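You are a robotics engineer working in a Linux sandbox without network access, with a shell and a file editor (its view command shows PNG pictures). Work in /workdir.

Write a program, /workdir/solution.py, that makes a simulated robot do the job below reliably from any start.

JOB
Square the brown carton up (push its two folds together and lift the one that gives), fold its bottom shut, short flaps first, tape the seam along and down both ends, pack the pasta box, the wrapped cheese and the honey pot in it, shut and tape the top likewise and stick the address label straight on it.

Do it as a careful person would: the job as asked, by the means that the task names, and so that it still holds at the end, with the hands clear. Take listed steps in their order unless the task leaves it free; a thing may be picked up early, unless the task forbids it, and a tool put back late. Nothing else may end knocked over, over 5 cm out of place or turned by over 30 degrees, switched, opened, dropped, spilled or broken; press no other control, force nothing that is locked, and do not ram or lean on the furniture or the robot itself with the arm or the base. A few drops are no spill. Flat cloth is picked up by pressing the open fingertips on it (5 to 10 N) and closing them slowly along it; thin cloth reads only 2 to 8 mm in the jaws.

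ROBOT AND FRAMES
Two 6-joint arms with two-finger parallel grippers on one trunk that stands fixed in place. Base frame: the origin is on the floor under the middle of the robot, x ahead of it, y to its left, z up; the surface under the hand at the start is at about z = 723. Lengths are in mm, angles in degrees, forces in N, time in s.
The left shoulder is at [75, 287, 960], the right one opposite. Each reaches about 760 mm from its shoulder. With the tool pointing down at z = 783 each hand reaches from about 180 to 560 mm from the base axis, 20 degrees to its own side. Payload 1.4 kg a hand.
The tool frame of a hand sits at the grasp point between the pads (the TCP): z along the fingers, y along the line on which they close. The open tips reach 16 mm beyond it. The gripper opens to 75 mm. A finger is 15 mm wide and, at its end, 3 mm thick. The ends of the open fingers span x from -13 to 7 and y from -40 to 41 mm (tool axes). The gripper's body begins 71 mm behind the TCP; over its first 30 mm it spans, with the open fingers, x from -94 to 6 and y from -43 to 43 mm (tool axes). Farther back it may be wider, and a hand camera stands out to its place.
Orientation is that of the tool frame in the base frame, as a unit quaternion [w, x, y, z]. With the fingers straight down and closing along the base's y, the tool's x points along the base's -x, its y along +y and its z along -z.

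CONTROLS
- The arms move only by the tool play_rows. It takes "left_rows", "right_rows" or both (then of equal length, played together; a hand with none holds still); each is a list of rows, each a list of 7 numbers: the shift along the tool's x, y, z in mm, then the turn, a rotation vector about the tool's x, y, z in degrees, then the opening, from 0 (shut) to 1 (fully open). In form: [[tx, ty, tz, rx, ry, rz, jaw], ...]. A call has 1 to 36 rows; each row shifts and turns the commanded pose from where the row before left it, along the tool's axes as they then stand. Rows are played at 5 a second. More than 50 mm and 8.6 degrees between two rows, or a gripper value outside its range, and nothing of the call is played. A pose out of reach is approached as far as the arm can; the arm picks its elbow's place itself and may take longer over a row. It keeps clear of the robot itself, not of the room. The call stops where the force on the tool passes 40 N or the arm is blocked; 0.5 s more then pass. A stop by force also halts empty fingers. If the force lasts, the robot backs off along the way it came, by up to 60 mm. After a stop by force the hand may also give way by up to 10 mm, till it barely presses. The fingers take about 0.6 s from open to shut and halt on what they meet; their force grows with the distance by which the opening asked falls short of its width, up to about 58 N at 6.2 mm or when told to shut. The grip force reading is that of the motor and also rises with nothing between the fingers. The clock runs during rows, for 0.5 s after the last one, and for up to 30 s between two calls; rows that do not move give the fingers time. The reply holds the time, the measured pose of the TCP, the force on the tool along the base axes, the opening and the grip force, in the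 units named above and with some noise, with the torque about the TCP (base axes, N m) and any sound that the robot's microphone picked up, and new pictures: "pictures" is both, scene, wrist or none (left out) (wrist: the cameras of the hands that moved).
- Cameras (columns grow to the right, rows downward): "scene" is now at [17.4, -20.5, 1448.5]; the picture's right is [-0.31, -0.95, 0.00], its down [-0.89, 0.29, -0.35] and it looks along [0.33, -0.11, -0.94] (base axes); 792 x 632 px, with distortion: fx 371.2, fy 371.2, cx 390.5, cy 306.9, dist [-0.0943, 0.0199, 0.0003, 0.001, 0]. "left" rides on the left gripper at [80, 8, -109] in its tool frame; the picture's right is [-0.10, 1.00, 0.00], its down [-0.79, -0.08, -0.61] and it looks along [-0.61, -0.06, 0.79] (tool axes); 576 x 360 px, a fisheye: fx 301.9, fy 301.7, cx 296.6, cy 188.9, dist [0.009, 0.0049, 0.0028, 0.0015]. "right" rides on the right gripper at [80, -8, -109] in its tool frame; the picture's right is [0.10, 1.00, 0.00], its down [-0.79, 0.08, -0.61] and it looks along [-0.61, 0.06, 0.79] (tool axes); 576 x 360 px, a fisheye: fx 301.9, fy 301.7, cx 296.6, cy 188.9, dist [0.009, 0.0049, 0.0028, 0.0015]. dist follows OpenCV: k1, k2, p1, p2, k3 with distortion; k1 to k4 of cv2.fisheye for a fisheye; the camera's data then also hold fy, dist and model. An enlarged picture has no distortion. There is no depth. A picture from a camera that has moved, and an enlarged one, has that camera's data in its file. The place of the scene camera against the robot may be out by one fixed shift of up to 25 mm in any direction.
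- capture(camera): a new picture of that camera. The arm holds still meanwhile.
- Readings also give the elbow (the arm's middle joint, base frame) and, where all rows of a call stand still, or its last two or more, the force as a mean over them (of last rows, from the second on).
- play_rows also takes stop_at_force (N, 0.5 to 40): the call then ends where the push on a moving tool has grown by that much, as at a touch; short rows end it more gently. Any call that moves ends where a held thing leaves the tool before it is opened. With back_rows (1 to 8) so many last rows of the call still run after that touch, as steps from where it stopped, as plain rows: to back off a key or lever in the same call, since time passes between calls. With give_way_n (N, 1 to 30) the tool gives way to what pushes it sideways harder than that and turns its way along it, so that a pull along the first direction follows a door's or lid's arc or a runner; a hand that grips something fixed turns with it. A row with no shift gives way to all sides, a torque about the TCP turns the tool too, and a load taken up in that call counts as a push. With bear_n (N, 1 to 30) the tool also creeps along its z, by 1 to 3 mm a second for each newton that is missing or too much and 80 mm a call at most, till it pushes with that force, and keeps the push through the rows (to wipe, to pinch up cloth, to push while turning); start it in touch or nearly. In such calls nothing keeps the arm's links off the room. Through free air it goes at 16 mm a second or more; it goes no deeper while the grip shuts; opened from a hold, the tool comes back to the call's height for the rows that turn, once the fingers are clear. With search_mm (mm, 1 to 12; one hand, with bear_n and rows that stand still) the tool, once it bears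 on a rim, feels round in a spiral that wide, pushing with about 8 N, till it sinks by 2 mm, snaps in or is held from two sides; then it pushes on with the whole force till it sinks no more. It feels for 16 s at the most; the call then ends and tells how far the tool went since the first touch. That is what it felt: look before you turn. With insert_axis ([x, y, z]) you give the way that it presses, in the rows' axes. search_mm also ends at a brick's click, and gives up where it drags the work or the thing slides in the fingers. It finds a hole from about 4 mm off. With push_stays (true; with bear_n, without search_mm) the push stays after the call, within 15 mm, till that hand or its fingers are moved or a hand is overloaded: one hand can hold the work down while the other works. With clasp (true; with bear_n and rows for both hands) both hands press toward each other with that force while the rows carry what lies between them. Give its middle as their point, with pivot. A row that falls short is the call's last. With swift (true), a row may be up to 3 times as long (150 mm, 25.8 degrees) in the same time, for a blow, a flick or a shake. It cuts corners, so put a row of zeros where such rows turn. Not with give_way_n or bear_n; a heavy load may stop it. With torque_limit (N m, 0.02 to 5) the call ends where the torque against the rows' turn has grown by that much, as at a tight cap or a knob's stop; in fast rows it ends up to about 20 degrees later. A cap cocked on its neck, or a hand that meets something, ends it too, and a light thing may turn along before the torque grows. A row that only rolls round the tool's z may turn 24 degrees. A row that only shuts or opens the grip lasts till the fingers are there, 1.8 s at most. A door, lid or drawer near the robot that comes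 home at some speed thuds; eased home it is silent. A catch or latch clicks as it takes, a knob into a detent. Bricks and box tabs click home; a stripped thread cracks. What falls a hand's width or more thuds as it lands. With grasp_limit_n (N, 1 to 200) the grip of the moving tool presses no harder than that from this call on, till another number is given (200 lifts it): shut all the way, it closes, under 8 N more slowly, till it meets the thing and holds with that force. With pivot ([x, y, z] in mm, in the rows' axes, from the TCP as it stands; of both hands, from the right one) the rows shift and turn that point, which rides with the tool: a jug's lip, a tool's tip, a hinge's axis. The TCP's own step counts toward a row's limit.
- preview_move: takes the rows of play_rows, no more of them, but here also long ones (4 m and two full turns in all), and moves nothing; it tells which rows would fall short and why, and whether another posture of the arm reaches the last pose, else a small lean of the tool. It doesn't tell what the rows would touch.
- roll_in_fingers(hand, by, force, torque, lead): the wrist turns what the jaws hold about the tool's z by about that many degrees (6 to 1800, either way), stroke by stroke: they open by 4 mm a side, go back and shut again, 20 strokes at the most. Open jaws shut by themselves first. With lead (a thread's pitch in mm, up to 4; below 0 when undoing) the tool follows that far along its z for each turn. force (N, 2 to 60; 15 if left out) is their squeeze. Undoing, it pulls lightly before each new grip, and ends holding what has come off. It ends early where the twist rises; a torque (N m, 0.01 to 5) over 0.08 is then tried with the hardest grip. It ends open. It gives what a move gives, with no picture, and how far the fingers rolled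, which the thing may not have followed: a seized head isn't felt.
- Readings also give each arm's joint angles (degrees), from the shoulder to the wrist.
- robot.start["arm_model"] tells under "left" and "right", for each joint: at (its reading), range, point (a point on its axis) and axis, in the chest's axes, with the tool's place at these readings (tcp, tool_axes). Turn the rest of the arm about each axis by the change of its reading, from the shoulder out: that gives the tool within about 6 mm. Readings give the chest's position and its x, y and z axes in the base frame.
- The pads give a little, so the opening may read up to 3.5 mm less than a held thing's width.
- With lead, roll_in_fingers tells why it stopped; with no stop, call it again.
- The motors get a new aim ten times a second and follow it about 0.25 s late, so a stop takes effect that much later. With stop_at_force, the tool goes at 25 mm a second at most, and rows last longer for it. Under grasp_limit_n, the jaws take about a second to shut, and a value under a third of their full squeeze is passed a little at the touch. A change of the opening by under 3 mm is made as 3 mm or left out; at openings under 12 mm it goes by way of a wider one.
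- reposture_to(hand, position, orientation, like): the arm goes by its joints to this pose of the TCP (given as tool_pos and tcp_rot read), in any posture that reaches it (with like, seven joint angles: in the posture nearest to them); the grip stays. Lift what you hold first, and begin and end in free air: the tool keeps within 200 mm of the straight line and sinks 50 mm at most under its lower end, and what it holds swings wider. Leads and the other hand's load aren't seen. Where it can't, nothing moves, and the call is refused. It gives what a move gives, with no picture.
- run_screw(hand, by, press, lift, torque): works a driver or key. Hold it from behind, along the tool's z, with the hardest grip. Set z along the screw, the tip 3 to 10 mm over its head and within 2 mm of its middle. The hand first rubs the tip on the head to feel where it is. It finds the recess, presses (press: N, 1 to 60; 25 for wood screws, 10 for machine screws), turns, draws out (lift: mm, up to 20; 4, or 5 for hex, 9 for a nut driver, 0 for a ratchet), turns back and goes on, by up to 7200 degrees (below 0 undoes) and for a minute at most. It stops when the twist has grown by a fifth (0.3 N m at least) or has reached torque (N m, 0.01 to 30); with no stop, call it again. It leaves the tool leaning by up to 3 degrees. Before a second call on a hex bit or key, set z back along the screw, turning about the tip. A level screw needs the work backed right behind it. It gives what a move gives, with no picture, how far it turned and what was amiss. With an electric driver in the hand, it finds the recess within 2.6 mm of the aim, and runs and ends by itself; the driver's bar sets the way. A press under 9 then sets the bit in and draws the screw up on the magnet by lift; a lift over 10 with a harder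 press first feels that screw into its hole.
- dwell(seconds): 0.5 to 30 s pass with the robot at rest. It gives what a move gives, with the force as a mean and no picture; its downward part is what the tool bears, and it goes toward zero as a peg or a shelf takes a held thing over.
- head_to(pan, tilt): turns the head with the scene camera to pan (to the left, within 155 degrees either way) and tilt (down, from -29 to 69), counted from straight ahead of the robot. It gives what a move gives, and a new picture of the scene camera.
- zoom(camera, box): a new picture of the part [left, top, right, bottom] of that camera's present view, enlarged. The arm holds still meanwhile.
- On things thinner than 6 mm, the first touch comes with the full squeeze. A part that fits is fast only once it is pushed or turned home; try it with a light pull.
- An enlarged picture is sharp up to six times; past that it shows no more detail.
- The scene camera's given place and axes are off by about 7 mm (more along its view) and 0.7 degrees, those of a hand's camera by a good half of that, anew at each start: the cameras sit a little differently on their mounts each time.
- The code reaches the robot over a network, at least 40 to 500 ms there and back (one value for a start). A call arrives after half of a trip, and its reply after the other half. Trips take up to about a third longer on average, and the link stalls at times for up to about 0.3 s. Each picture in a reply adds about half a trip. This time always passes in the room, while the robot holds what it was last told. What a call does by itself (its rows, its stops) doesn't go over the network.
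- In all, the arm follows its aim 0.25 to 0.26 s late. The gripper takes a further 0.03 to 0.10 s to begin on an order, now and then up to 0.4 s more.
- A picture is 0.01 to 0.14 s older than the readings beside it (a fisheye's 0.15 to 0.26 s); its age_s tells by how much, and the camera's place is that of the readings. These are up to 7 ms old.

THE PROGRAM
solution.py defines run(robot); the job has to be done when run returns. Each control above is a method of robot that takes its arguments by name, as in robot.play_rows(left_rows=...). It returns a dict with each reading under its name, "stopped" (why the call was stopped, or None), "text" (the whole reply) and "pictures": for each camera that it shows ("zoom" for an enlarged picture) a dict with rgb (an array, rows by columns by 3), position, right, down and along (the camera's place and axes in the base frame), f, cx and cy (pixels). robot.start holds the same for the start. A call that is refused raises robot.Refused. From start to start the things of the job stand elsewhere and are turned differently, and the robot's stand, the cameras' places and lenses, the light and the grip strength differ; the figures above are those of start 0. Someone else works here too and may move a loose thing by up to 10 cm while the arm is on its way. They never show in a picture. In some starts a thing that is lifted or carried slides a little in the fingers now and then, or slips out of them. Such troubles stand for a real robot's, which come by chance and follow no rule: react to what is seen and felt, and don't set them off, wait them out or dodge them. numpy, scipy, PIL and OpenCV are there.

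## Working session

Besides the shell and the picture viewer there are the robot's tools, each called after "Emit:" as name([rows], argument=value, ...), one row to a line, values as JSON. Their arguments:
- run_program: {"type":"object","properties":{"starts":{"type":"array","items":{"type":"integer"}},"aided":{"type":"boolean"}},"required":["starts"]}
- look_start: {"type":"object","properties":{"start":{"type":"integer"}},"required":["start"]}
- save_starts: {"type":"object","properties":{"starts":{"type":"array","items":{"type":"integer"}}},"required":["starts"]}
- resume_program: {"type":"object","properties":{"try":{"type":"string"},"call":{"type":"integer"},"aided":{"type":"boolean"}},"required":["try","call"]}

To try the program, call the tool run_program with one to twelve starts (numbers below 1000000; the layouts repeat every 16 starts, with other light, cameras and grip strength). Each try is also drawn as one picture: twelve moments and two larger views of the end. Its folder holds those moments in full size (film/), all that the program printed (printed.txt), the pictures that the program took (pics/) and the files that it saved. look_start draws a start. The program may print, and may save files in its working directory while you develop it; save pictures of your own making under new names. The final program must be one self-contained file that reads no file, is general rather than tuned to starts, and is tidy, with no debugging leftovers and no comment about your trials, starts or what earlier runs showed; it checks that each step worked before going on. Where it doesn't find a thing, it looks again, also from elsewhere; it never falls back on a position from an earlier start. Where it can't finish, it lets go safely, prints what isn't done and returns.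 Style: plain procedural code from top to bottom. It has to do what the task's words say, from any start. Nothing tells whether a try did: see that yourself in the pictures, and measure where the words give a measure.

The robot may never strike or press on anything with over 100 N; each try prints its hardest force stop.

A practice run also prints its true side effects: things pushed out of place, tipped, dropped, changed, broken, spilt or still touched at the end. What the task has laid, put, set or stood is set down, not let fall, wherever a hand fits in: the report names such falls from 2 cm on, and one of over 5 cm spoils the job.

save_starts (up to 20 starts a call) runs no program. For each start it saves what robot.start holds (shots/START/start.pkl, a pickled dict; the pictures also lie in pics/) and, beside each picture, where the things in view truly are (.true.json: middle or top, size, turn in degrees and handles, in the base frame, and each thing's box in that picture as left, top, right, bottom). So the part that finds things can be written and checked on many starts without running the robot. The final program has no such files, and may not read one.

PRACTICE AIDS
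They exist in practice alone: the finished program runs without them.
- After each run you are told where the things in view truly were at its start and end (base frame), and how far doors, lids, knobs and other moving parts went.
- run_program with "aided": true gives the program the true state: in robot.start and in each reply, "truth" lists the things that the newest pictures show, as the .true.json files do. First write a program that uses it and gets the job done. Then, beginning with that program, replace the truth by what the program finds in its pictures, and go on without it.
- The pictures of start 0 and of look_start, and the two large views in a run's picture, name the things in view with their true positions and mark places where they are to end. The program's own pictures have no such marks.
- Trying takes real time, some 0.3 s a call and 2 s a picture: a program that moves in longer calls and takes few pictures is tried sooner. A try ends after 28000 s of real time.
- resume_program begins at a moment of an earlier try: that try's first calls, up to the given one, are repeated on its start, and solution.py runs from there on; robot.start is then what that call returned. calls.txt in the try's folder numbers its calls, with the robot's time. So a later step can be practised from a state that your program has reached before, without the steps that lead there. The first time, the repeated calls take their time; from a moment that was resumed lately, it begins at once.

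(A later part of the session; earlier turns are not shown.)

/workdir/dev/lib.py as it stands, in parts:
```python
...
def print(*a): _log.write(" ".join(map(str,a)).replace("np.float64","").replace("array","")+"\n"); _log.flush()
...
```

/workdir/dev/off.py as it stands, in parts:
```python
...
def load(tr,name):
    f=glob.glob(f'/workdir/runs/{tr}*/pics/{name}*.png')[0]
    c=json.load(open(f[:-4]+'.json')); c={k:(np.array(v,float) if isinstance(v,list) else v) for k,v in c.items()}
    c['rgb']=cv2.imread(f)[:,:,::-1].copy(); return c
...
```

```bash
cd /workdir/dev; cat lib.py; echo; echo '#### n6'; cat n6.py; echo '### b'; cat b.py
```

```text
import cv2, pickle, json
np.set_printoptions(precision=1,suppress=True,linewidth=200)
_log=open('log.txt','w')
def print(*a): _log.write(" ".join(map(str,a)).replace("np.float64","").replace("array","")+"\n"); _log.flush()
robot=None; last=None; CMD={}; JAW={}; NCALL=[0]; S={}
X,Y,Z=np.eye(3)
def V(*a): return np.array(a,float)
def unit(v): v=np.array(v,float); return v/np.linalg.norm(v)
def rot(axis,deg): return Rot.from_rotvec(unit(axis)*np.radians(deg)).as_matrix()
def quat_R(q): return Rot.from_quat([q[1],q[2],q[3],q[0]]).as_matrix()
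def frame(z,y):
    z=unit(z); y=unit(np.array(y,float)-z*(z@np.array(y,float))); return np.column_stack([np.cross(y,z),y,z])
DOWN=frame(-Z,Y)
def down(yaw=0,pitch=0,roll=0):
    "yaw about base z; pitch>0: fingers point ahead; roll>0: fingers point left"
    return rot(Z,yaw)@rot(X,roll)@rot(Y,-pitch)@DOWN
def pos(h): return np.array(last[h+'_tool_pos'],float)
def ori(h): return quat_R(last[h+'_tcp_rot'])
def force(h): return np.array(last[h+'_ft_force'],float)
def gap(h): return last[h+'_finger_gap']
TRUTH={}
def note(r):
    global last
    if 'left_tool_pos' in r: last=r
    for e in r.get('truth') or []: TRUTH[e['name'].replace('brown carton ','')]=e
    return r
def call(name,**k):
    r=note(getattr(robot,name)(**k)); NCALL[0]+=1; return r
def begin(rb,state=None):
    global robot
    robot=rb; note(rb.start)
    for h in SIDE:
        if last is not None: CMD[h]=(pos(h),ori(h)); JAW[h]=1.0
    if state:
        CMD.update(state['CMD']); JAW.update(state['JAW']); NCALL[0]=state['n']; S.update(state['S'])
        for k,v in state['T'].items(): TRUTH.setdefault(k,v)
def mark(name):
    call('dwell',seconds=0.5)
    pickle.dump(dict(CMD=CMD,JAW=JAW,n=NCALL[0],S=S,T=TRUTH),open(f'mark_{name}.pkl','wb')); print('MARK',name,NCALL[0])
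def angle(A,B): return np.degrees(np.linalg.norm(Rot.from_matrix(A.T@B).as_rotvec()))
def play(paths,mm=25,deg=6,**opt):
    """paths: hand -> list of (p,R,jaw), same length for both"""
    cur={h:(*CMD[h],JAW[h]) for h in paths}; seq={h:[] for h in paths}
    for i in range(len(next(iter(paths.values())))):
        tg={}
        for h in paths:
            w=list(paths[h][i])+[None,None,None]
            tg[h]=tuple(cur[h][k] if w[k] is None else (np.array(w[k],float) if k<2 else w[k]) for k in range(3))
        n=max(1,*[int(np.ceil(max(np.linalg.norm(tg[h][0]-cur[h][0])/mm,angle(cur[h][1],tg[h][1])/deg)-1e-6)) for h in paths])
        for h in paths:
            (p0,R0,j0),(p1,R1,j1)=cur[h],tg[h]; rv=Rot.from_matrix(R0.T@R1).as_rotvec()
            for k in range(1,n+1): seq[h].append((p0+(p1-p0)*k/n,R0@Rot.from_rotvec(rv*k/n).as_matrix(),j0+(j1-j0)*k/n))
            cur[h]=tg[h]
    N=len(next(iter(seq.values()))); pics=opt.pop('pictures',None)
    for h in paths:
        m=[ik(h,p,R) for p,R,j in seq[h]]; k=int(np.argmin([a[1] for a in m]))
        if m[k][1]<-1: print('  !! reach',h,seq[h][k][0],m[k][0],round(m[k][1],1))
    gaps=[ball_gap(*[arm_balls(h,*(seq[h][k] if h in seq else (*CMD[h],JAW[h]))) for h in SIDE]) for k in range(0,N,1)]
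    if min(gaps)<5: print('  !! arms',round(min(gaps)),'at row',int(np.argmin(gaps)),'of',N,'call',NCALL[0]+1)
    for a in range(0,N,36):
        kw=dict(opt)
        if pics and a+36>=N: kw['pictures']=pics
        for h in paths:
            rows=[]; p,R=CMD[h]
            for q,Q,j in seq[h][a:a+36]:
                rows.append([*map(float,R.T@(q-p)),*map(float,np.degrees(Rot.from_matrix(R.T@Q).as_rotvec())),float(np.clip(j,0,1))]); p,R=q,Q
            CMD[h]=(p,R); JAW[h]=j; kw[h+'_rows']=rows
        r=call('play_rows',**kw)
        extra(r)
        if not (r["stopped"] or "out of reach" in r["text"]): rec()
        if 'out of reach' in r['text'] and not S.get('lax'): raise Abort('reach')
        if r['stopped'] and 'passed its limit' in r['text'] and not opt.get('stop_at_force'): raise Abort('force')
        if r['stopped'] or 'out of reach' in r['text']:
            for h in paths: CMD[h]=(pos(h),ori(h))
            break
    return r
def go(h,p=None,R=None,jaw=None,**k): return play({h:[(p,R,jaw)]},**k)
def show(tag,*hs):
    for h in hs or SIDE:
        print(f'{tag} #{NCALL[0]} {h[0]} p',pos(h),'d',pos(h)-CMD[h][0],'dR',np.degrees(Rot.from_matrix(ori(h)@CMD[h][1].T).as_rotvec()),'F',force(h),'gap',gap(h))
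def extra(r):
    t=[l for l in r['text'].split('\n') if not l.startswith(('clock','stops so','left_','right_','chest','head','pictures','left joints','right joints'))]
    if t and 'as much as was asked' not in t[0]: print('  TEXT',NCALL[0],' | '.join(t)[:300])
def project(c,P):
    d=np.array(P,float)-c['position']; x,y,z=d@c['right'],d@c['down'],d@c['along']; k=c.get('dist')
    if c.get('model')=='fisheye':
        r=np.hypot(x,y)+1e-9; t=np.arctan2(r,z); t2=t*t; s=t*(1+t2*(k[0]+t2*(k[1]+t2*(k[2]+t2*k[3]))))/r; x,y=x*s,y*s
    else:
        x,y=x/z,y/z
        if k is not None and len(k):
            r2=x*x+y*y; s=1+r2*(k[0]+r2*(k[1]+r2*k[4])); x,y=x*s+2*k[2]*x*y+k[3]*(r2+2*x*x),y*s+k[2]*(r2+2*y*y)+2*k[3]*x*y
    return np.stack([c['cx']+c['f']*x,c['cy']+c.get('fy',c['f'])*y],-1)
def snap(cam): return call('capture',camera=cam)['pictures'][cam]
def zoom_at(cam,c,P,half):
    u,v=project(c,P); H,W=c['rgb'].shape[:2]; w=min(half*c['f']/np.linalg.norm(P-c['position']),W/2-1); hh=w*H/W
    u=np.clip(u,w,W-w); v=np.clip(v,hh,H-hh)
    return call('zoom',camera=cam,box=[int(u-w),int(v-hh),int(u+w),int(v+hh)])['pictures']['zoom']
def keep(name,c): cv2.imwrite(name+'.png',c['rgb'][:,:,::-1])
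def camera_pose(h,target,direction,dist,up=Z):
    "tool pose that puts the hand camera at dist from target, looking along direction"
    s=SIDE[h]; a=unit(direction); d=unit(-np.array(up,float)+a*(a@np.array(up,float))); r=np.cross(d,a)
    C=np.column_stack([[-0.10*s,0.995,0],[-0.787,-0.08*s,-0.612],[-0.609,-0.061*s,0.791]]); u,_,vt=np.linalg.svd(C); C=u@vt
    R=np.column_stack([r,d,a])@C.T
    return np.array(target,float)-a*dist-R@V(80,8*s,-109),R
def flaps():
    g=lambda k:f"{TRUTH[k]['now']:.0f}" if k in TRUTH else '?'
    print('   wall',lw(),'| B lrfb',*[g(f'{a} bottom flap') for a in('left','right','front','back')],'| T',*[g(f'{a} top flap') for a in('left','right','front','back')])
def T(n,k='centre'): return np.array(TRUTH[n][k],float)
def tipto(P,R,fy=0): return np.array(P,float)-R@V(-3,fy,16)
def tip(h,fy=0): return pos(h)+ori(h)@V(-3,fy,16)
def tflat():
    u=unit(T('front top flap','pivot')-T('front bottom flap','pivot')); C=(T('front top flap','pivot')+T('front bottom flap','pivot'))/2
    return C,u
def walls():
    return {k.replace('bottom','B').replace('top','T').replace(' flap',''):round(e['now']) for k,e in TRUTH.items() if 'now' in e}
def lw(): return round(TRUTH['left wall']['now']) if 'left wall' in TRUTH else None
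def settle(tg,n=2,mask=V(1,1,1),gain=1.0):
    "tg: hand -> wanted TCP place; corrects the command by what the readings lack"
    for i in range(n):
        e={h:(tg[h]-pos(h))*mask for h in tg}
        if max(np.abs(x).max() for x in e.values())<0.7: break
        play({h:[(CMD[h][0]+gain*e[h],)] for h in tg})
def lw(): return TRUTH['left wall']['now'] if 'left wall' in TRUTH else None
def away(): call('head_to',pan=150,tilt=0)
REC=[]
def rec():
    for h in SIDE: REC.append((h,CMD[h],last[h+'_joint angles'],pos(h),ori(h),force(h),last[h+'_wrist_torque']))
def dump(): pickle.dump(REC,open('rec.pkl','wb'))
def tilt_of(h,v): return round(float(np.degrees(np.arcsin(ori(h)[:,2]@v))),1)
def touch(h,d,dist,f=8,mm=2.5):
    r=go(h,CMD[h][0]+unit(d)*dist,mm=mm,stop_at_force=f); return bool(r['stopped'])

class Abort(Exception): pass
def run(rb):
    begin(rb,STATE)
    try: main()
    except Abort as e: print('ABORT',e,NCALL[0])
    dump(); away()

#### n6
exec(open('/workdir/dev/new.py').read())
for h in SIDE: ARM[h]['errors']=USUAL_ERRORS
PINCH=vec(3,0,16)
def tumble_ways(hand,c,yaw0,end,yaw1,off,psi,dip,H=82,far=131,near=131,depth=28):
    s=-SIDE[hand]
    def pose(t,yaw,mid,g,up=0,loose=0):
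        A=turn(Z*yaw)@turn(Y*t); o=vec(mid[0],mid[1],723+far*sin(t)+(H+2)*cos(t)+up)
        return way(o+A@vec(-near+depth,s*off,H),A@turn(Y*loose)@frame(turn(Z*psi*s)@X,Z*-s),g,PINCH)
    a=turn(Z*yaw0)@X; m=c+a*(far-far*cos(dip)+(H+2)*sin(dip))
    w=pose(0,yaw0,c,50,0,dip)
    W=[shifted(w,-w['axes'][:,2]*(depth+14)/cos(psi)/cos(dip)),w,pose(dip*0.7,yaw0,c+(m-c)*0.7,0,0,dip*0.3)]
    return W+[pose(t,yaw0+(yaw1-yaw0)*(t-dip)/(90-dip),m+(end-m)*min(1,(t-dip)/50),0,30) for t in np.linspace(dip,90,5)]+[pose(90,yaw1,end,0)]
import itertools
if __name__=='__main__':
 for y in (-60,20):
  for yaw in (-26,-10,0,10,22):
    o=[]
    for x in (360,390,420,450,480,520):
        ch,v=choose(itertools.product(SIDE,(0,-60,60),(60,45,70),(25,15,35)),lambda c:ease(c[0],tumble_ways(c[0],vec(x,y,0),yaw,vec(425,0,0),0,*c[1:])),99)
        o.append('%d:%3.0f %s%3d %d %d'%(x,v,ch[0][0],*ch[1:]))
    print(y,'%3d'%yaw,' | '.join(o))
### b
#!/usr/bin/env python3
"b.py step.py [try mark]: builds solution.py"
import sys,pickle,base64,glob
st='STATE=None\n'
if len(sys.argv)>2:
    f=glob.glob(f'/workdir/runs/{sys.argv[2]}*/**/mark_{sys.argv[3]}.pkl',recursive=True)[0]
    raw=open(f,'rb').read(); print(f,'call',pickle.loads(raw)['n'])
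    st=f'import base64\nSTATE=pickle.loads(base64.b64decode({base64.b64encode(raw)!r}))\n'
d='/workdir/dev/'
open('/workdir/solution.py','w').write(open(d+'kin.py').read()+open(d+'lib.py').read()+st+''.join(open(d+f+'.py').read() for f in sys.argv[1].replace('.py','').split(',')))
```

```bash
cd /workdir/dev; for f in gunlib t29 t32 t33 t35 t37 t42; do echo "#### $f"; cat $f.py; done; grep -n "def lean" -A8 kin.py
```

```text
#### gunlib
ROLLER=V(234.5,-34,0)
def take_gun(al=40,at=35):
    H=T('red tape gun','handles')[0]; G=rot(Z,TRUTH['red tape gun']['yaw'])
    Rg=rot(Y,-al)@DOWN; g=V(at,0,-3); p=H+G@g; R=G@Rg
    play({'right':[(p+Z*120,R,0.7),(p+Z*40,R,0.7)]}); go('right',p,mm=12); settle({'right':p})
    go('right',jaw=0); play({'right':[(),()]}); show('grip','right')
    S['gun']=(G.T@(pos('right')-H)-ROLLER,G.T@ori('right')); S['gunhome']=(pos('right'),ori('right'))
    go('right',p+Z*220,mm=15); show('up','right'); print(TRUTH['red tape gun'])
def gunpose(P,yaw,psi):
    t=rot(Z,yaw)@X; c,s=np.cos(np.radians(psi)),np.sin(np.radians(psi)); xg=-(c*Z+s*t); yg=-(c*t-s*Z); G=np.column_stack([xg,yg,np.cross(xg,yg)])
    return (np.array(P,float)+G@S['gun'][0],G@S['gun'][1],0)
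def roller():
    G=ori('right')@S['gun'][1].T
    return pos('right')-G@S['gun'][0]
def true_gun(h='right'):
    snap('scene'); e=TRUTH['red tape gun']; H=np.array(e['handles'][0],float); d=unit(np.array(e['centre'])-H); G=ori(h)@S['gun'][1].T
    a=G@unit(V(93.4,17.5,0)); G=Rot.from_rotvec(np.cross(a,d)).as_matrix()@G
    return H+G@ROLLER,G
def others():
    for k,e in TRUTH.items():
        if not any(w in k for w in('flap','wall','pasta','cheese','honey','label','inside','tape gun')): print('   NEW',e)
#### t29
def main():
    h='right'; n,f,l,r=hinges('bottom'); c=(l+r)/2; a=unit(f-n); yaw=np.degrees(np.arctan2(a[1],a[0])); c=(n+f)/2; c[2]=l[2]+2; print(c,yaw)
    go(h,V(380,-300,980),down(0,30,0),0.7); take_gun(40,40)
    R=down(yaw,30,0); L=lambda z:(tipto(c-a*95+Z*z,R),R,1)
    play({'left':[L(110),L(60)]}); play({'left':[L(-8)]},mm=6); show('hold','left'); look('h'); flaps()
    S['lax']=1; play({h:[gunpose(c+a*150+Z*40-Y*200,yaw+175,50),gunpose(c+a*150+Z*40-Y*80,yaw+180,35),gunpose(c+a*150+Z*20,yaw+180,26)]},deg=4)
    P,G=true_gun(); print('roller',P,roller(),c+a*150+Z*20); S['off']=c+a*150+Z*20-P; S['c']=c; S['a']=a; S['yaw']=yaw
    look('g'); mark('above')
    def W(s,z,psi): return gunpose(c+a*s+Z*z+S['off'],yaw+180,psi)
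    def st(tag):
        P,G=true_gun(); print(tag,'s,y,z',V((P-c)@a,(P-c)@np.cross(Z,a),P[2]-c[2]),'F',force(h),'carton',T('front bottom flap','pivot')); flaps(); others(); look(tag,P,170)
    S['lax']=1
    play({h:[W(150,-45,14)]},mm=10); st('w0')
    play({h:[W(115,-45,12)]},mm=4); st('w1')
    play({h:[W(115,-10,16)]},mm=4); st('w2')
    play({h:[W(120,0,20),W(105,4,24),W(90,-4,28)]},mm=4); st('w3')
    play({h:[W(50,-6,32)]},mm=4); st('w4')
    mark('top')
#### t32
def main():
    h='right'; c,a,yaw=S['c'],S['a'],S['yaw']; S['lax']=1; v=np.cross(Z,a)
    R=rot(a,8)@down(yaw,30,0); L=lambda z,j:(tipto(c-a*95+Z*z,R),R,j)
    play({'left':[L(-8,1)]},mm=6,deg=2); snap('scene'); flaps()
    if min(TRUTH[k+' bottom flap']['now'] for k in('front','back'))<86: return
    def W(s,z,psi): return gunpose(c+a*s+Z*z+S['off'],yaw+180,psi)
    def st(tag,pic=0):
        P,G=true_gun(); y=(P-c)@v; print(tag,'s,y,z',V((P-c)@a,y,P[2]-c[2]),'psi',round(np.degrees(np.arctan2(G[:,0]@a,-G[2,0]))),'F',force(h),'carton',T('front bottom flap','pivot')); flaps()
        if pic: look(tag,P+a*30,170)
        return y
    play({h:[W(140,-35,18)]},mm=10); st('w0')
    play({h:[W(120,-35,14)]},mm=4); st('w1')
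    play({h:[W(120,-10,16)]},mm=4); st('w2')
    play({h:[W(118,6,20),W(105,8,24)]},mm=4); st('w3',1)
    play({h:[W(80,0,28)]},mm=4); S['off']=S['off']-v*st('w4',1)*0.7
    play({h:[W(50,-8,32)]},mm=4); S['off']=S['off']-v*st('w5',1)*0.7
    go('left',CMD['left'][0]+V(-20,0,50)); go('left',V(330,220,1000),down(0,25,-20))
    play({h:[W(10,-12,42)]},mm=4); S['off']=S['off']-v*st('w6',1)*0.7
    play({h:[W(-20,-12,50)]},mm=4); st('w7',1)
    mark('mid')
#### t33
def main():
    h='right'; c,a,yaw=S['c'],S['a'],S['yaw']; S['lax']=1; v=np.cross(Z,a)
    def W(s,z,psi): return gunpose(c+a*s+Z*z+S['off'],yaw+180,psi)
    def st(tag,pic=0):
        P,G=true_gun(); cc=(T('front bottom flap','pivot')+T('back bottom flap','pivot'))/2; aa=T('front bottom flap','axis'); aa=aa*np.sign(aa[0]); y=(P-cc)@np.cross(Z,aa)
        print(tag,'s,y,z',V((P-cc)@aa,y,P[2]-c[2]),'psi',round(np.degrees(np.arctan2(G[:,0]@a,-G[2,0]))),'F',force(h),'carton',cc,aa[1]); flaps()
        if pic: look(tag,P+a*30,170)
        return cc
    R=down(yaw,20,-50); L=lambda s,z=-22:(tipto(c+a*s+Z*z-v*4,R),R,0)
    play({'left':[(V(300,150,930),R,0),L(-140,10),L(-135)]},mm=12)
    play({'left':[L(-40)],h:[W(15,-8,50)]},mm=5); st('a',1)
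    play({'left':[L(50)],h:[W(50,-8,50)]},mm=5); cc=st('b',1)
    play({'left':[L(35),(V(400,170,950),R,0)]}); R=down(yaw,35,-45); d=(cc-c)@a; S['off']=S['off']+v*((cc-c)@v)
    L=lambda z:(tipto(cc+v*50-a*20+Z*z,R),R,0)
    play({'left':[L(50),L(-6)]},mm=10); c=c+a*d; S['c']=c; st('c',1)
    mark('end')
    for k,w in enumerate((W(-140,-8,50),W(-150,0,52),W(-146,-14,54),W(-132,-28,54),W(-126,-45,54),W(-126,-62,54),W(-126,-62,42),W(-126,-62,32),W(-170,-50,36))):
        play({h:[w]},mm=4,deg=3); st('d%d'%k,k in(3,8))
    p,R,j=W(-170,40,50); play({h:[(p,R,j),(p-Y*200,R,j)]}); go('left',V(400,220,1000)); look('e',c,200); flaps()
#### t35
def main():
    h='right'; c,a,yaw=S['c'],S['a'],S['yaw']; S['lax']=1; v=np.cross(Z,a)
    def W(s,z,psi): return gunpose(c+a*s+Z*z+S['off'],yaw+180+np.interp(psi,[52,70],[0,4]),psi)
    def st(tag,pic=0):
        P,G=true_gun(); cc=(T('front bottom flap','pivot')+T('back bottom flap','pivot'))/2; aa=T('front bottom flap','axis'); aa=aa*np.sign(aa[0]); y=(P-cc)@np.cross(Z,aa); e=V((P-cc)@aa,y,P[2]-c[2])
        print(tag,e,'psi',round(np.degrees(np.arctan2(G[:,0]@a,-G[2,0]))),'F',force(h),'carton',cc,aa[1])
        if pic: look(tag,P+a*30,170)
        return e
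    play({h:[W(-140,-4,52)]},mm=4); st('last')
    R=down(yaw,35,-25)@rot(Z,0); R=frame(R[:,2],np.cross(Z,R[:,2])); L=lambda z:(tipto(c+v*8+a*10+Z*z,R),R,0.8)
    play({'left':[(CMD['left'][0]+Z*50,),L(40),L(-16)]},mm=8); show('hold','left'); flaps()
    for psi in (70,84):
        play({h:[W(-150,10,psi)]},mm=5,deg=3); e=st('free')
        for i in range(2):
            d=V(-146,0,-28)-e; S['off']=S['off']+a*d[0]+v*d[1]+Z*d[2]; play({h:[W(-150,10,psi)]},mm=5); e=st('free')
        for s,z in ((-135,10),(-120,12),(-100,16),(-100,-10),(-100,34),(-100,16)):
            play({h:[W(s,z,psi)]},mm=4); e=st('press'); S['off']=S['off']-v*e[1]*0.6
        look('p%d'%psi,c-a*100,170); play({h:[W(-150,10,psi)]},mm=5)
    mark('wall')
#### t37
def main():
    h='right'; S['lax']=1
    for k in SIDE: CMD[k]=(pos(k),ori(k))
    p,R=CMD[h]; go(h,p+V(-20,-10,30),mm=8); go(h,p+V(0,-230,70)); go('left',CMD['left'][0]+V(-20,20,60)); go('left',V(400,220,1000),orient('left',25,30,40))
    p,R=S['gunhome']; play({h:[(p+Z*200,R,0),(p+Z*40,R,0)]}); print(touch(h,-Z,50,6)); show('gun',h); print(p)
    go(h,jaw=0.7); go(h,CMD[h][0]+Z*150); snap('scene'); print(TRUTH['red tape gun']); S['lax']=0
    c,yaw,_,_=walls_mid(); print(c,yaw); mark('back')
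    g=c-rot(Z,yaw)@X*70; e=V(400,0,c[2])
    both((g+V(-40,0,110),yaw,40,0,70),(g,yaw,30,0,35)); both((g,yaw,30,0,0),(g,yaw,30,7,0),mm=6,deg=3); both((e,0,40,7,0),mm=10); both((e,0,40,0,0),(e,0,40,0,35),mm=8)
    c,yaw,_,_=walls_mid(); print(c,yaw)
    tumble(c,yaw,V(460,0,0),0)
    c,yaw,_,_=walls_mid(); tumble(c,yaw,V(435,0,0),1)
    play({k:[(V(380,260*SIDE[k],1000),orient(k,20,30,20),1)] for k in SIDE}); look('e'); mark('up')
#### t42
def main():
    c,yaw,_,_=walls_mid(); a=rot(Z,yaw)@X; g=c-a*95
    both((g-a*70+Z*60,yaw,45,0,40),(g-a*45,yaw,25,0,22),(g,yaw,25,0,22)); both((g,yaw,25,0,8)); settle({h:fork(h,g,yaw,25,0,8)[0] for h in SIDE})
    both((g,yaw,25,14),mm=6,deg=3); print('sq',walls_mid()); show('sq')
    e=V(520,0,943)
    for k,d in ((0.35,33),(0.7,42),(1,50)):
        both((g+(e+Z*52-g)*k,yaw*(1-k),d,14),mm=10,deg=3); print(k,walls_mid())
    look('t0')
    both((e+Z*52,0,75,14),mm=10,deg=3); print('air',walls_mid()); both((e,0,75,14),mm=6); print('down',walls_mid()); show('dn'); look('t1')
    both((e,0,75,0,0),(e,0,75,0,20),mm=6,deg=3); both((e+V(-15,0,55),0,70,0,25),(e+V(-100,0,70),0,65,0,130)); go('left',V(350,300,1000))
    c,yaw,_,_=walls_mid(); print('free',c,yaw); flaps(); mark('side')
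    h='right'; W,W2,F=stand_path(c,yaw,V(420,0,0),0,off=25,psi=58,dip=10,H=122,far=53,near=127)
    p,R,j=W[0]; play({h:[(V(380,-200,1030),orient(h,30,45,-50),j),(p+V(-10,0,30),R,j),W[0]]}); play({h:W[1:2]},mm=12); print(walls_mid()); look('t2')
    play({h:W[2:]},mm=6,deg=3,grasp_limit_n=30); print('pinch',gap(h),walls_mid())
    play({h:W2[:4]},mm=15,deg=4); print(walls_mid()); flaps(); play({h:W2[4:]},mm=15,deg=4); print(walls_mid()); flaps(); look('t3'); play({h:[F]},mm=5); print(walls_mid()); flaps()
    go(h,jaw=0.4); p,R=CMD[h]; play({h:[(p-R[:,2]*30+Z*35,R),(p-R[:,2]*120+V(-40,0,30),R)]})
    go(h,V(400,-230,1020),orient(h,20,30),1); print(walls_mid()); flaps(); look('t4'); mark('up')
51:def lean(h,p,R,F,at=None,M=(0,0,0)):
52-    "commanded pose at which the hand, standing at p,R, pushes with F (N) at the point at"
53-    q,_=ik(h,p,R); F=np.array(F,float); M=np.array(M,float)+(0 if at is None else np.cross((at-p)/1000,F))
54-    return fk(h,q+np.degrees(jac(h,q).T@np.r_[F,M]/KJ))
55-def hand_points(h,jaw):
56-    prof=np.array([(16,-9,7,3),(0,-17,7,6),(-25,-36,8,12),(-45,-60,8,21),(-62,-94,8,27),(-71,-94,8,27)],float)[::-1]; g=jaw*37.5; P=[]
57-    for z in (16,11,6,0,-8,-16,-25,-35,-45,-53,-62,-71):
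58-        a,b,t=[np.interp(z,prof[:,0],prof[:,k]) for k in (1,2,3)]
59-        P+=[(x,k*(g+y),z) for k in(-1,1) for y in(0,t) for x in np.linspace(a,b,int((b-a)/12)+2)]
```

```bash
cd /workdir/dev; for f in pk t43 t44 t45; do echo "#### $f"; cat $f.py; done; ls /workdir/runs | tail -30; cat m.py
```

```text
#### pk
def park(*hs): play({h:[(V(330,520*SIDE[h],1010),down(35*SIDE[h],10,0),JAW[h])] for h in hs or SIDE},mm=45,deg=8)
def carton():
    c,yaw,_,_=walls_mid(); return c,yaw
def pick(h,name,pitch,depth,grip,yaws=None):
    snap('scene'); e=TRUTH[name]; c=V(*e['centre']); p=V(c[0],c[1],e['foot_top_z'][1]-depth)
    R=max((down(y,pitch) for y in yaws or (e['yaw'],e['yaw']-180)),key=lambda R:min(margin(h,p+Z*z,R) for z in (0,60)))
    play({h:[(p+Z*110,R,1),(p+Z*35,R,1)]},mm=40,deg=8); go(h,p,mm=12); settle({h:p}); f0=force(h)
    go(h,jaw=0,grasp_limit_n=grip); play({h:[(),()]}); show('grip',h); go(h,CMD[h][0]+Z*70,mm=12); call('dwell',seconds=0.5); show('lift',h); snap('scene'); print(TRUTH[name])
def put(h,name,ways,width):
    play({h:[(*w,0) for w in ways[:2]]},mm=25); play({h:[(*w,0) for w in ways[2:]]},mm=12,deg=4); show('low',h); print(carton(),TRUTH[name]); look(name[:3]+'0')
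    print('touch',touch(h,-Z,30,5)); show('dn',h); print(carton(),TRUTH[name])
    go(h,jaw=(width+10)/75); play({h:[(),()]}); print(TRUTH[name])
    play({h:[(*w,) for w in ways[:0:-1]]},mm=20); print(carton(),TRUTH[name]); flaps()
def spread(top=40):
    n,f,l,r=hinges('top'); a=unit(f-n); yaw=np.degrees(np.arctan2(a[1],a[0])); v=np.cross(Z,a); mid=(n+f)/2; H={'left':(l-a*((l-mid)@a),v),'right':(r-a*((r-mid)@a),-v)}
    def A(h,t,rad=62):
        R=orient(h,15,np.interp(t,[0,40],[5,12]),0,yaw); return (tipto(arc(*H[h],t,rad),R),R,0)
    play({h:[(A(h,-22)[0]+Z*70+Y*SIDE[h]*60,*A(h,-22)[1:]),(A(h,-22)[0]+Z*50,),A(h,-22)] for h in SIDE},mm=40,deg=8)
    for ts in ((-5,10,20),(30,top)):
        play({h:[A(h,t) for t in ts] for h in SIDE},mm=10); print('spread',ts,carton(),force('left'),force('right')); flaps()
    call('dwell',seconds=5); look('sp')
    play({h:[A(h,0,70),(A(h,0)[0]+Z*70,),(A(h,0)[0]+Z*90+Y*SIDE[h]*160,)] for h in SIDE},mm=25); snap('scene'); flaps(); mark('spread')
#### t43
def main():
    park('left'); c,yaw=carton(); A=rot(Z,yaw)
    at=lambda s,y,z,pit,roll=0:(V(c[0],c[1],z)+A@V(s,y,0),down(yaw,pit,roll))
    h='right'; pick(h,'honey pot',38,20,15,range(-40,41,10))
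    put(h,'honey pot',[(V(420,-260,985),down(yaw,38)),at(45,0,980,38),at(70,0,880,38),at(84,0,792,38)],52); park(h)
    mark('honey'); c,yaw=carton(); A=rot(Z,yaw)
    h='left'; pick(h,'wrapped cheese',0,8,6)
    put(h,'wrapped cheese',[(V(380,240,975),down(yaw,15)),at(-10,0,970,20,-10),at(-15,-10,870,5,-14),at(-15,-40,815,0,-16),at(0,-44,785,0,-16)],50)
    go(h,V(380,240,975),down(yaw,15))
    mark('cheese'); c,yaw=carton(); A=rot(Z,yaw)
    pick(h,'pasta box',0,8,14)
    put(h,'pasta box',[(V(380,240,990),down(yaw,18)),at(-10,10,990,24),at(-20,12,880,5,3),at(-20,18,820,0,6),at(-3,18,800,0,6)],52)
    park(h); look('packed',c,200); mark('packed')
#### t44
def main():
    S['lax']=1
    spread()
    n,f,l,r=hinges('top'); a=unit(f-n); yaw=np.degrees(np.arctan2(a[1],a[0])); v=np.cross(Z,a); print(n,f,l,r,yaw)
    h='left'
    def N(t,rad,F=0):
        R=orient(h,np.interp(t,[0,100],[10,12]),12,0,yaw); P=arc(n,a,t,rad); d=unit(arc(n,a,t+1,60)-arc(n,a,t,60)); return (*lean(h,tipto(P,R),R,d*F,P),0)
    play({h:[(V(330,200,1000),orient(h,15,12,0,yaw),0),N(-14,130),N(-22,70)]},mm=40,deg=8)
    for ts in ((0,15,30),(45,60,75),(90,104)):
        play({h:[N(t,np.interp(t,[0,45],[66,56]),np.interp(t,[0,40],[0,4])) for t in ts]},mm=10); print(ts,carton(),force(h)); flaps()
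    call('dwell',seconds=12); look('n')
    play({h:[N(80,56),N(50,70),N(30,130)]},mm=15); go(h,V(400,260,1010),orient(h,15,35,-20,yaw),mm=40); snap('scene'); flaps(); mark('near')
    n,f,l,r=hinges('top'); h='right'
    def Fa(t,rad,pit,F=0):
        R=orient(h,pit,0,0,yaw); P=arc(f-v*33,-a,t,rad); d=unit(arc(f,-a,t+1,60)-arc(f,-a,t,60)); return (*lean(h,P-R@V(5,0,16),R,d*F,P),0)
    play({h:[(V(480,-200,1020),orient(h,45,20,0,yaw),0),Fa(-14,115,45),Fa(-24,68,42)]},mm=40,deg=8)
    for ws in (((0,62,42),(15,58,42),(30,54,42,2)),((45,50,42,3),(60,46,44,4),(75,44,47,4)),((90,44,52,5),),((102,44,54,7),)):
        play({h:[Fa(*w) for w in ws]},mm=10); print(ws[-1],carton(),force(h)); flaps()
    show('bridge',h); look('b'); mark('bridge')
    n,f,l,r=hinges('top'); mid=(n+f)/2; H={'left':(l-a*((l-mid)@a),-v),'right':(r-a*((r-mid)@a),v)}
    def A(h,t):
        R=orient(h,10,np.interp(t,[10,75],[35,45]),-20,yaw); return (tipto(arc(*H[h],t,np.interp(t,[-20,20,60],[66,64,62])),R),R,0)
    pre=lambda h:(lambda w:(w[0]+Z*50+Y*SIDE[h]*40,orient(h,15,35,-20,yaw),0))(A(h,-45))
    h='left'; play({h:[pre(h),A(h,-45)]})
    for t0,t1 in ((-36,20),(20,44),(44,62)):
        play({h:[A(h,t) for t in range(t0,t1+1,2)]},mm=12); print(t1,carton(),force(h),force('right')); flaps()
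    look('l')
    h='right'; p,R=CMD[h]; play({h:[(p+Z*40-v*5,),(p+Z*125-v*15-a*30,orient(h,45,10,0,yaw)),pre(h),A(h,-45)]},mm=20); snap('scene'); flaps()
    play({h:[A(h,t) for t in range(-36,63,2)]},mm=12); play({h:[A(h,t) for t in range(62,91,2)] for h in SIDE},mm=12); settle({h:A(h,90)[0] for h in SIDE}); look('s'); flaps()
    call('dwell',seconds=15)
    play({h:[A(h,t) for t in range(90,40,-15)]+[(A(h,45)[0]+Z*40+Y*SIDE[h]*100,)] for h in SIDE},mm=15); look('m'); print(carton()); flaps(); mark('shut')
#### t45
def main():
    S['lax']=1; D=[]; rng=np.random.default_rng(1)
    park(); call('head_to',pan=0,tilt=58)
    def okay(h,p,R):
        P=p+hand_points(h,1)@R.T
        return margin(h,p,R)>6 and P[:,2].min()>806 and P[:,0].max()<610
    def shot(h,tag):
        q0=last[h+'_joint angles']; call('dwell',seconds=1.2); r=call('capture',camera=h); c={k:v for k,v in r['pictures'][h].items() if k!='rgb'}
        D.append(dict(h=h,tag=tag,cam=c,truth=0,q0=q0,p=pos(h),R=ori(h),cmd=CMD[h],q=last[h+'_joint angles'],F=force(h),M=last[h+'_wrist_torque']))
    for h in SIDE:
        s=SIDE[h]; go(h,V(380,250*s,950),down(0,15),mm=45,deg=8); n=0
        while n<26:
            p=V(rng.uniform(260,540),s*rng.uniform(-40,330),rng.uniform(830,990)); R=orient(h,rng.uniform(-10,45),rng.uniform(-10,50),rng.uniform(-90,30))
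            p0,R0=CMD[h]; rv=Rot.from_matrix(R0.T@R).as_rotvec()
            if not all(okay(h,p0+(p-p0)*t,R0@Rot.from_rotvec(rv*t).as_matrix()) for t in (1,.8,.6,.4,.2)): continue
            a=R@V(-.61,0,.79); c=p+R@V(80,0,-109)
            if a[2]>-0.4 or np.linalg.norm((c+a*(723-c[2])/a[2])[:2]-V(480,0))>300: continue
            go(h,p,R,mm=45,deg=8); shot(h,'free'); n+=1
        go(h,V(400,200*s,930),down(0,15),0,mm=45,deg=8)
        C,u=tflat()
        for R in (down(0,10),orient(h,10,35,-20)):
            go(h,tipto(V(C[0]-30,C[1]+40*s,790),R),R,mm=45,deg=8); shot(h,'free'); touch(h,-Z,70,6); shot(h,'touch')
            p,R=CMD[h]; go(h,*lean(h,p,R,-Z*20,tip(h)),mm=6); shot(h,'press'); go(h,p+Z*60,R)
        go(h,CMD[h][0]+Z*150,mm=45); park(h)
    pickle.dump(D,open('D.pkl','wb'))
064_start1
064_start2
064_start3
064_start4
064_start5
064_start6
064_start7
065_start10
065_start11
065_start12
065_start13
065_start14
065_start15
065_start8
065_start9
066_start10
067_start10
068_start10
069_start10
070_start10
071_start10
071_start12
071_start2
071_start3
071_start8
071_start9
072_start10
072_start12
072_start2
072_start8
#!/usr/bin/env python3
"m.py try pattern [cols] [width]: montage into /workdir/pics/m.png"
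import sys,glob,os
from PIL import Image,ImageDraw
d=sorted(glob.glob(f'/workdir/runs/{sys.argv[1]}'))+sorted(glob.glob(f'/workdir/runs/{sys.argv[1]}*')); d=d[0]
fs=[f for p in sys.argv[2].split(',') for f in sorted(glob.glob(d+'/'+p))]
cols=int(sys.argv[3]) if len(sys.argv)>3 else 3; w=int(sys.argv[4]) if len(sys.argv)>4 else 500
if not fs: Image.new('RGB',(20,20)).save('/workdir/pics/m.png'); print('none'); sys.exit()
ims=[Image.open(f).convert('RGB') for f in fs]; ims=[i.resize((w,int(i.height*w/i.width)),Image.LANCZOS) for i in ims]
g=float(os.environ.get('G',0.75)); ims=[i.point(lambda v:int(255*(v/255)**g)) for i in ims]
rows=[ims[i:i+cols] for i in range(0,len(ims),cols)]; H=sum(max(i.height for i in r) for r in rows)
o=Image.new('RGB',(cols*w,H)); y=0; k=0
for r in rows:
    for j,i in enumerate(r):
        o.paste(i,(j*w,y)); ImageDraw.Draw(o).text((j*w+3,y+3),os.path.basename(fs[k])[:-4],fill=(255,255,0)); k+=1
    y+=max(i.height for i in r)
o.save('/workdir/pics/m.png'); print(len(fs),o.size)
```

```bash
cd /workdir; ls runs/070_start10 runs/068_start10 | head -70; head -c 1500 runs/070_start10/log.txt; ls start0/pics; python3 - <<'E'
import pickle
TR=pickle.load(open('/workdir/runs/065_start10/D.pkl','rb'))['truth']
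for k,e in TR.items(): print(k,{a:b for a,b in e.items() if a not in('box','name')})
E
```

```text
runs/068_start10:
calls.txt
film
film.png
hon0.png
log.txt
mark_cheese.pkl
mark_honey.pkl
mark_packed.pkl
packed.png
pas0.png
pics
printed.txt
rec.pkl
solution.py
wra0.png

runs/070_start10:
b.png
calls.txt
film
film.png
log.txt
mark_bridge.pkl
mark_near.pkl
mark_spread.pkl
n.png
pics
printed.txt
rec.pkl
solution.py
sp.png
spread (-5, 10, 20) (([429.8, -20.5, 777. ]), (3.2)) [ 6.5 -7.4 -0.3] [-3.6  5.1 24.1]
   wall 92.2 | B lrfb 97 90 89 90 | T 0 -1 -10 10
spread (30, 40) (([429.8, -20.5, 777. ]), (3.2)) [ 3.  -6.6  6.9] [-3.6 -3.7 33.5]
   wall 92.2 | B lrfb 97 90 89 90 | T 0 -1 -20 -14
   wall 92.2 | B lrfb 97 90 89 90 | T 0 -1 -7 -31
MARK spread 466
[309. -22. 823.] [552.  -5. 823.] [428.  68. 829.] [433. -95. 826.] 4.00182658010981
(0, 15, 30) (([430.5, -12.8, 776.8]), (1.7)) [-7.1  3.3  1.4]
   wall 92.2 | B lrfb 97 90 89 90 | T 25 -1 -7 -31
(45, 60, 75) (([430.5, -12.8, 776.8]), (1.7)) [-5.1  2.9  4.8]
   wall 92.2 | B lrfb 97 90 89 90 | T 72 -1 -7 -31
(90, 104) (([430.5, -12.8, 776.8]), (1.7)) [-0.2  0.   6.2]
   wall 92.2 | B lrfb 97 90 89 90 | T 104 -1 -7 -31
   wall 92.2 | B lrfb 97 90 89 90 | T 63 -1 -7 -31
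MARK near 481
(30, 54, 42, 2) (([430.5, -12.5, 776.5]), (1.7)) [8.6 4.8 3.2]
   wall 92.2 | B lrfb 97 90 89 90 | T 63 36 -7 -31
(75, 44, 47, 4) (([430.5, -12.5, 776.5]), (1.7)) [4.5 1.  9.3]
   wall 92.2 | B lrfb 97 90 89 90 | T 66 52 -7 -31
(90, 44, 52, 5) (([430.5, -12.5, 776.5]), (1.7)) [ 1.1  0.1 14.4]
   wall 92.2 | B lrfb 97 90 89 90 | T 82 58 -7 -31
(102, 44, 54, 7) (([430.5, -12.5, 776.5]), (1.7)) [-5.1 -3.  22.1]
   wall 92.2 | B lrfb 97 90 89 90 | T 93 60 -7 -31
bridge #491 r p [525.9 -44.6 848.8] d [40.7  6.1 40.7] dR [  4.4 -10.7  -3.2] F [-5.1 -3.  22.1] gap 0.0
MARK bridge 494
20 (([430.8, -12.5, 776.5]), (1.7)) [ 1.7 13.1 10.3] [-3.7 -2.8 20.6]
   wall 92.2 | B lrf000_left.json
000_left.png
000_right.json
000_right.png
000_scene.json
000_scene.png
pasta box {'centre': [517.0, 396.0, 750.0], 'size': [110.0, 52.0, 60.0], 'yaw': 133.0, 'tilt': 0, 'foot_top_z': [720.0, 780.0]}
inside {'top': [407.0, 114.0, 806.0], 'size': [228.0, 148.0], 'yaw': -91.0}
wrapped cheese {'centre': [321.0, 364.0, 740.0], 'size': [100.0, 50.0, 40.0], 'yaw': 144.0, 'tilt': 0, 'foot_top_z': [720.0, 760.0]}
honey pot {'centre': [398.0, -456.0, 751.0], 'size': [52.0, 52.0, 63.0], 'yaw': 46.0, 'tilt': 0, 'foot_top_z': [720.0, 783.0]}
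address label {'centre': [665.0, 279.0, 795.0], 'size': [76.0, 114.0, 0.0], 'yaw': -112.0, 'tilt': 0, 'foot_top_z': [794.0, 796.0]}
back bottom flap {'centre': [356.0, -45.0, 734.0], 'handles': [[323.0, -83.0, 734.0]], 'moves': 'turns', 'axis': [-0.02, -1.0, 0.0], 'pivot': [397.0, -46.0, 734.0], 'now': 0.0, 'shut_open': [90.0, 0.0]}
front bottom flap {'centre': [360.0, 115.0, 725.0], 'handles': [[329.0, 154.0, 725.0]], 'moves': 'turns', 'axis': [0.02, 1.0, 0.0], 'pivot': [401.0, 114.0, 725.0], 'now': 0.0, 'shut_open': [90.0, 0.0]}
back wall {'centre': [448.0, -47.0, 734.0], 'moves': 'turns', 'axis': [-1.0, 0.02, 0.0], 'pivot': [445.0, -167.0, 732.0], 'now': 178.0, 'shut_open': [90.0, 0.0]}
left bottom flap {'centre': [365.0, 155.0, 731.0], 'handles': [[332.0, 130.0, 732.0]], 'moves': 'turns', 'axis': [-0.02, -1.0, 0.03], 'pivot': [406.0, 154.0, 731.0], 'now': 0.0, 'shut_open': [90.0, 0.0]}
left wall {'centre': [452.0, 153.0, 731.0], 'moves': 'turns', 'axis': [-1.0, 0.02, 0.0], 'pivot': [450.0, 73.0, 732.0], 'now': 2.0, 'shut_open': [90.0, 0.0]}
back top flap {'centre': [539.0, -50.0, 734.0], 'handles': [[571.0, -50.0, 734.0]], 'moves': 'turns', 'axis': [0.02, 1.0, 0.0], 'pivot': [498.0, -49.0, 734.0], 'now': 0.0, 'shut_open': [90.0, 0.0]}
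front top flap {'centre': [543.0, 110.0, 725.0], 'handles': [[575.0, 109.0, 725.0]], 'moves': 'turns', 'axis': [-0.02, -1.0, 0.0], 'pivot': [502.0, 111.0, 725.0], 'now': 0.0, 'shut_open': [90.0, 0.0]}
left top flap {'centre': [540.0, 150.0, 731.0], 'handles': [[572.0, 150.0, 731.0]], 'moves': 'turns', 'axis': [0.02, 1.0, -0.03], 'pivot': [499.0, 151.0, 731.0], 'now': 0.0, 'shut_open': [90.0, 0.0]}
red tape gun {'centre': [443.0, -330.0, 749.0], 'size': [307.0, 125.0, 58.0], 'yaw': 4.0, 'tilt': 0, 'foot_top_z': [720.0, 778.0], 'handles': [[351.0, -354.0, 749.0]]}
```

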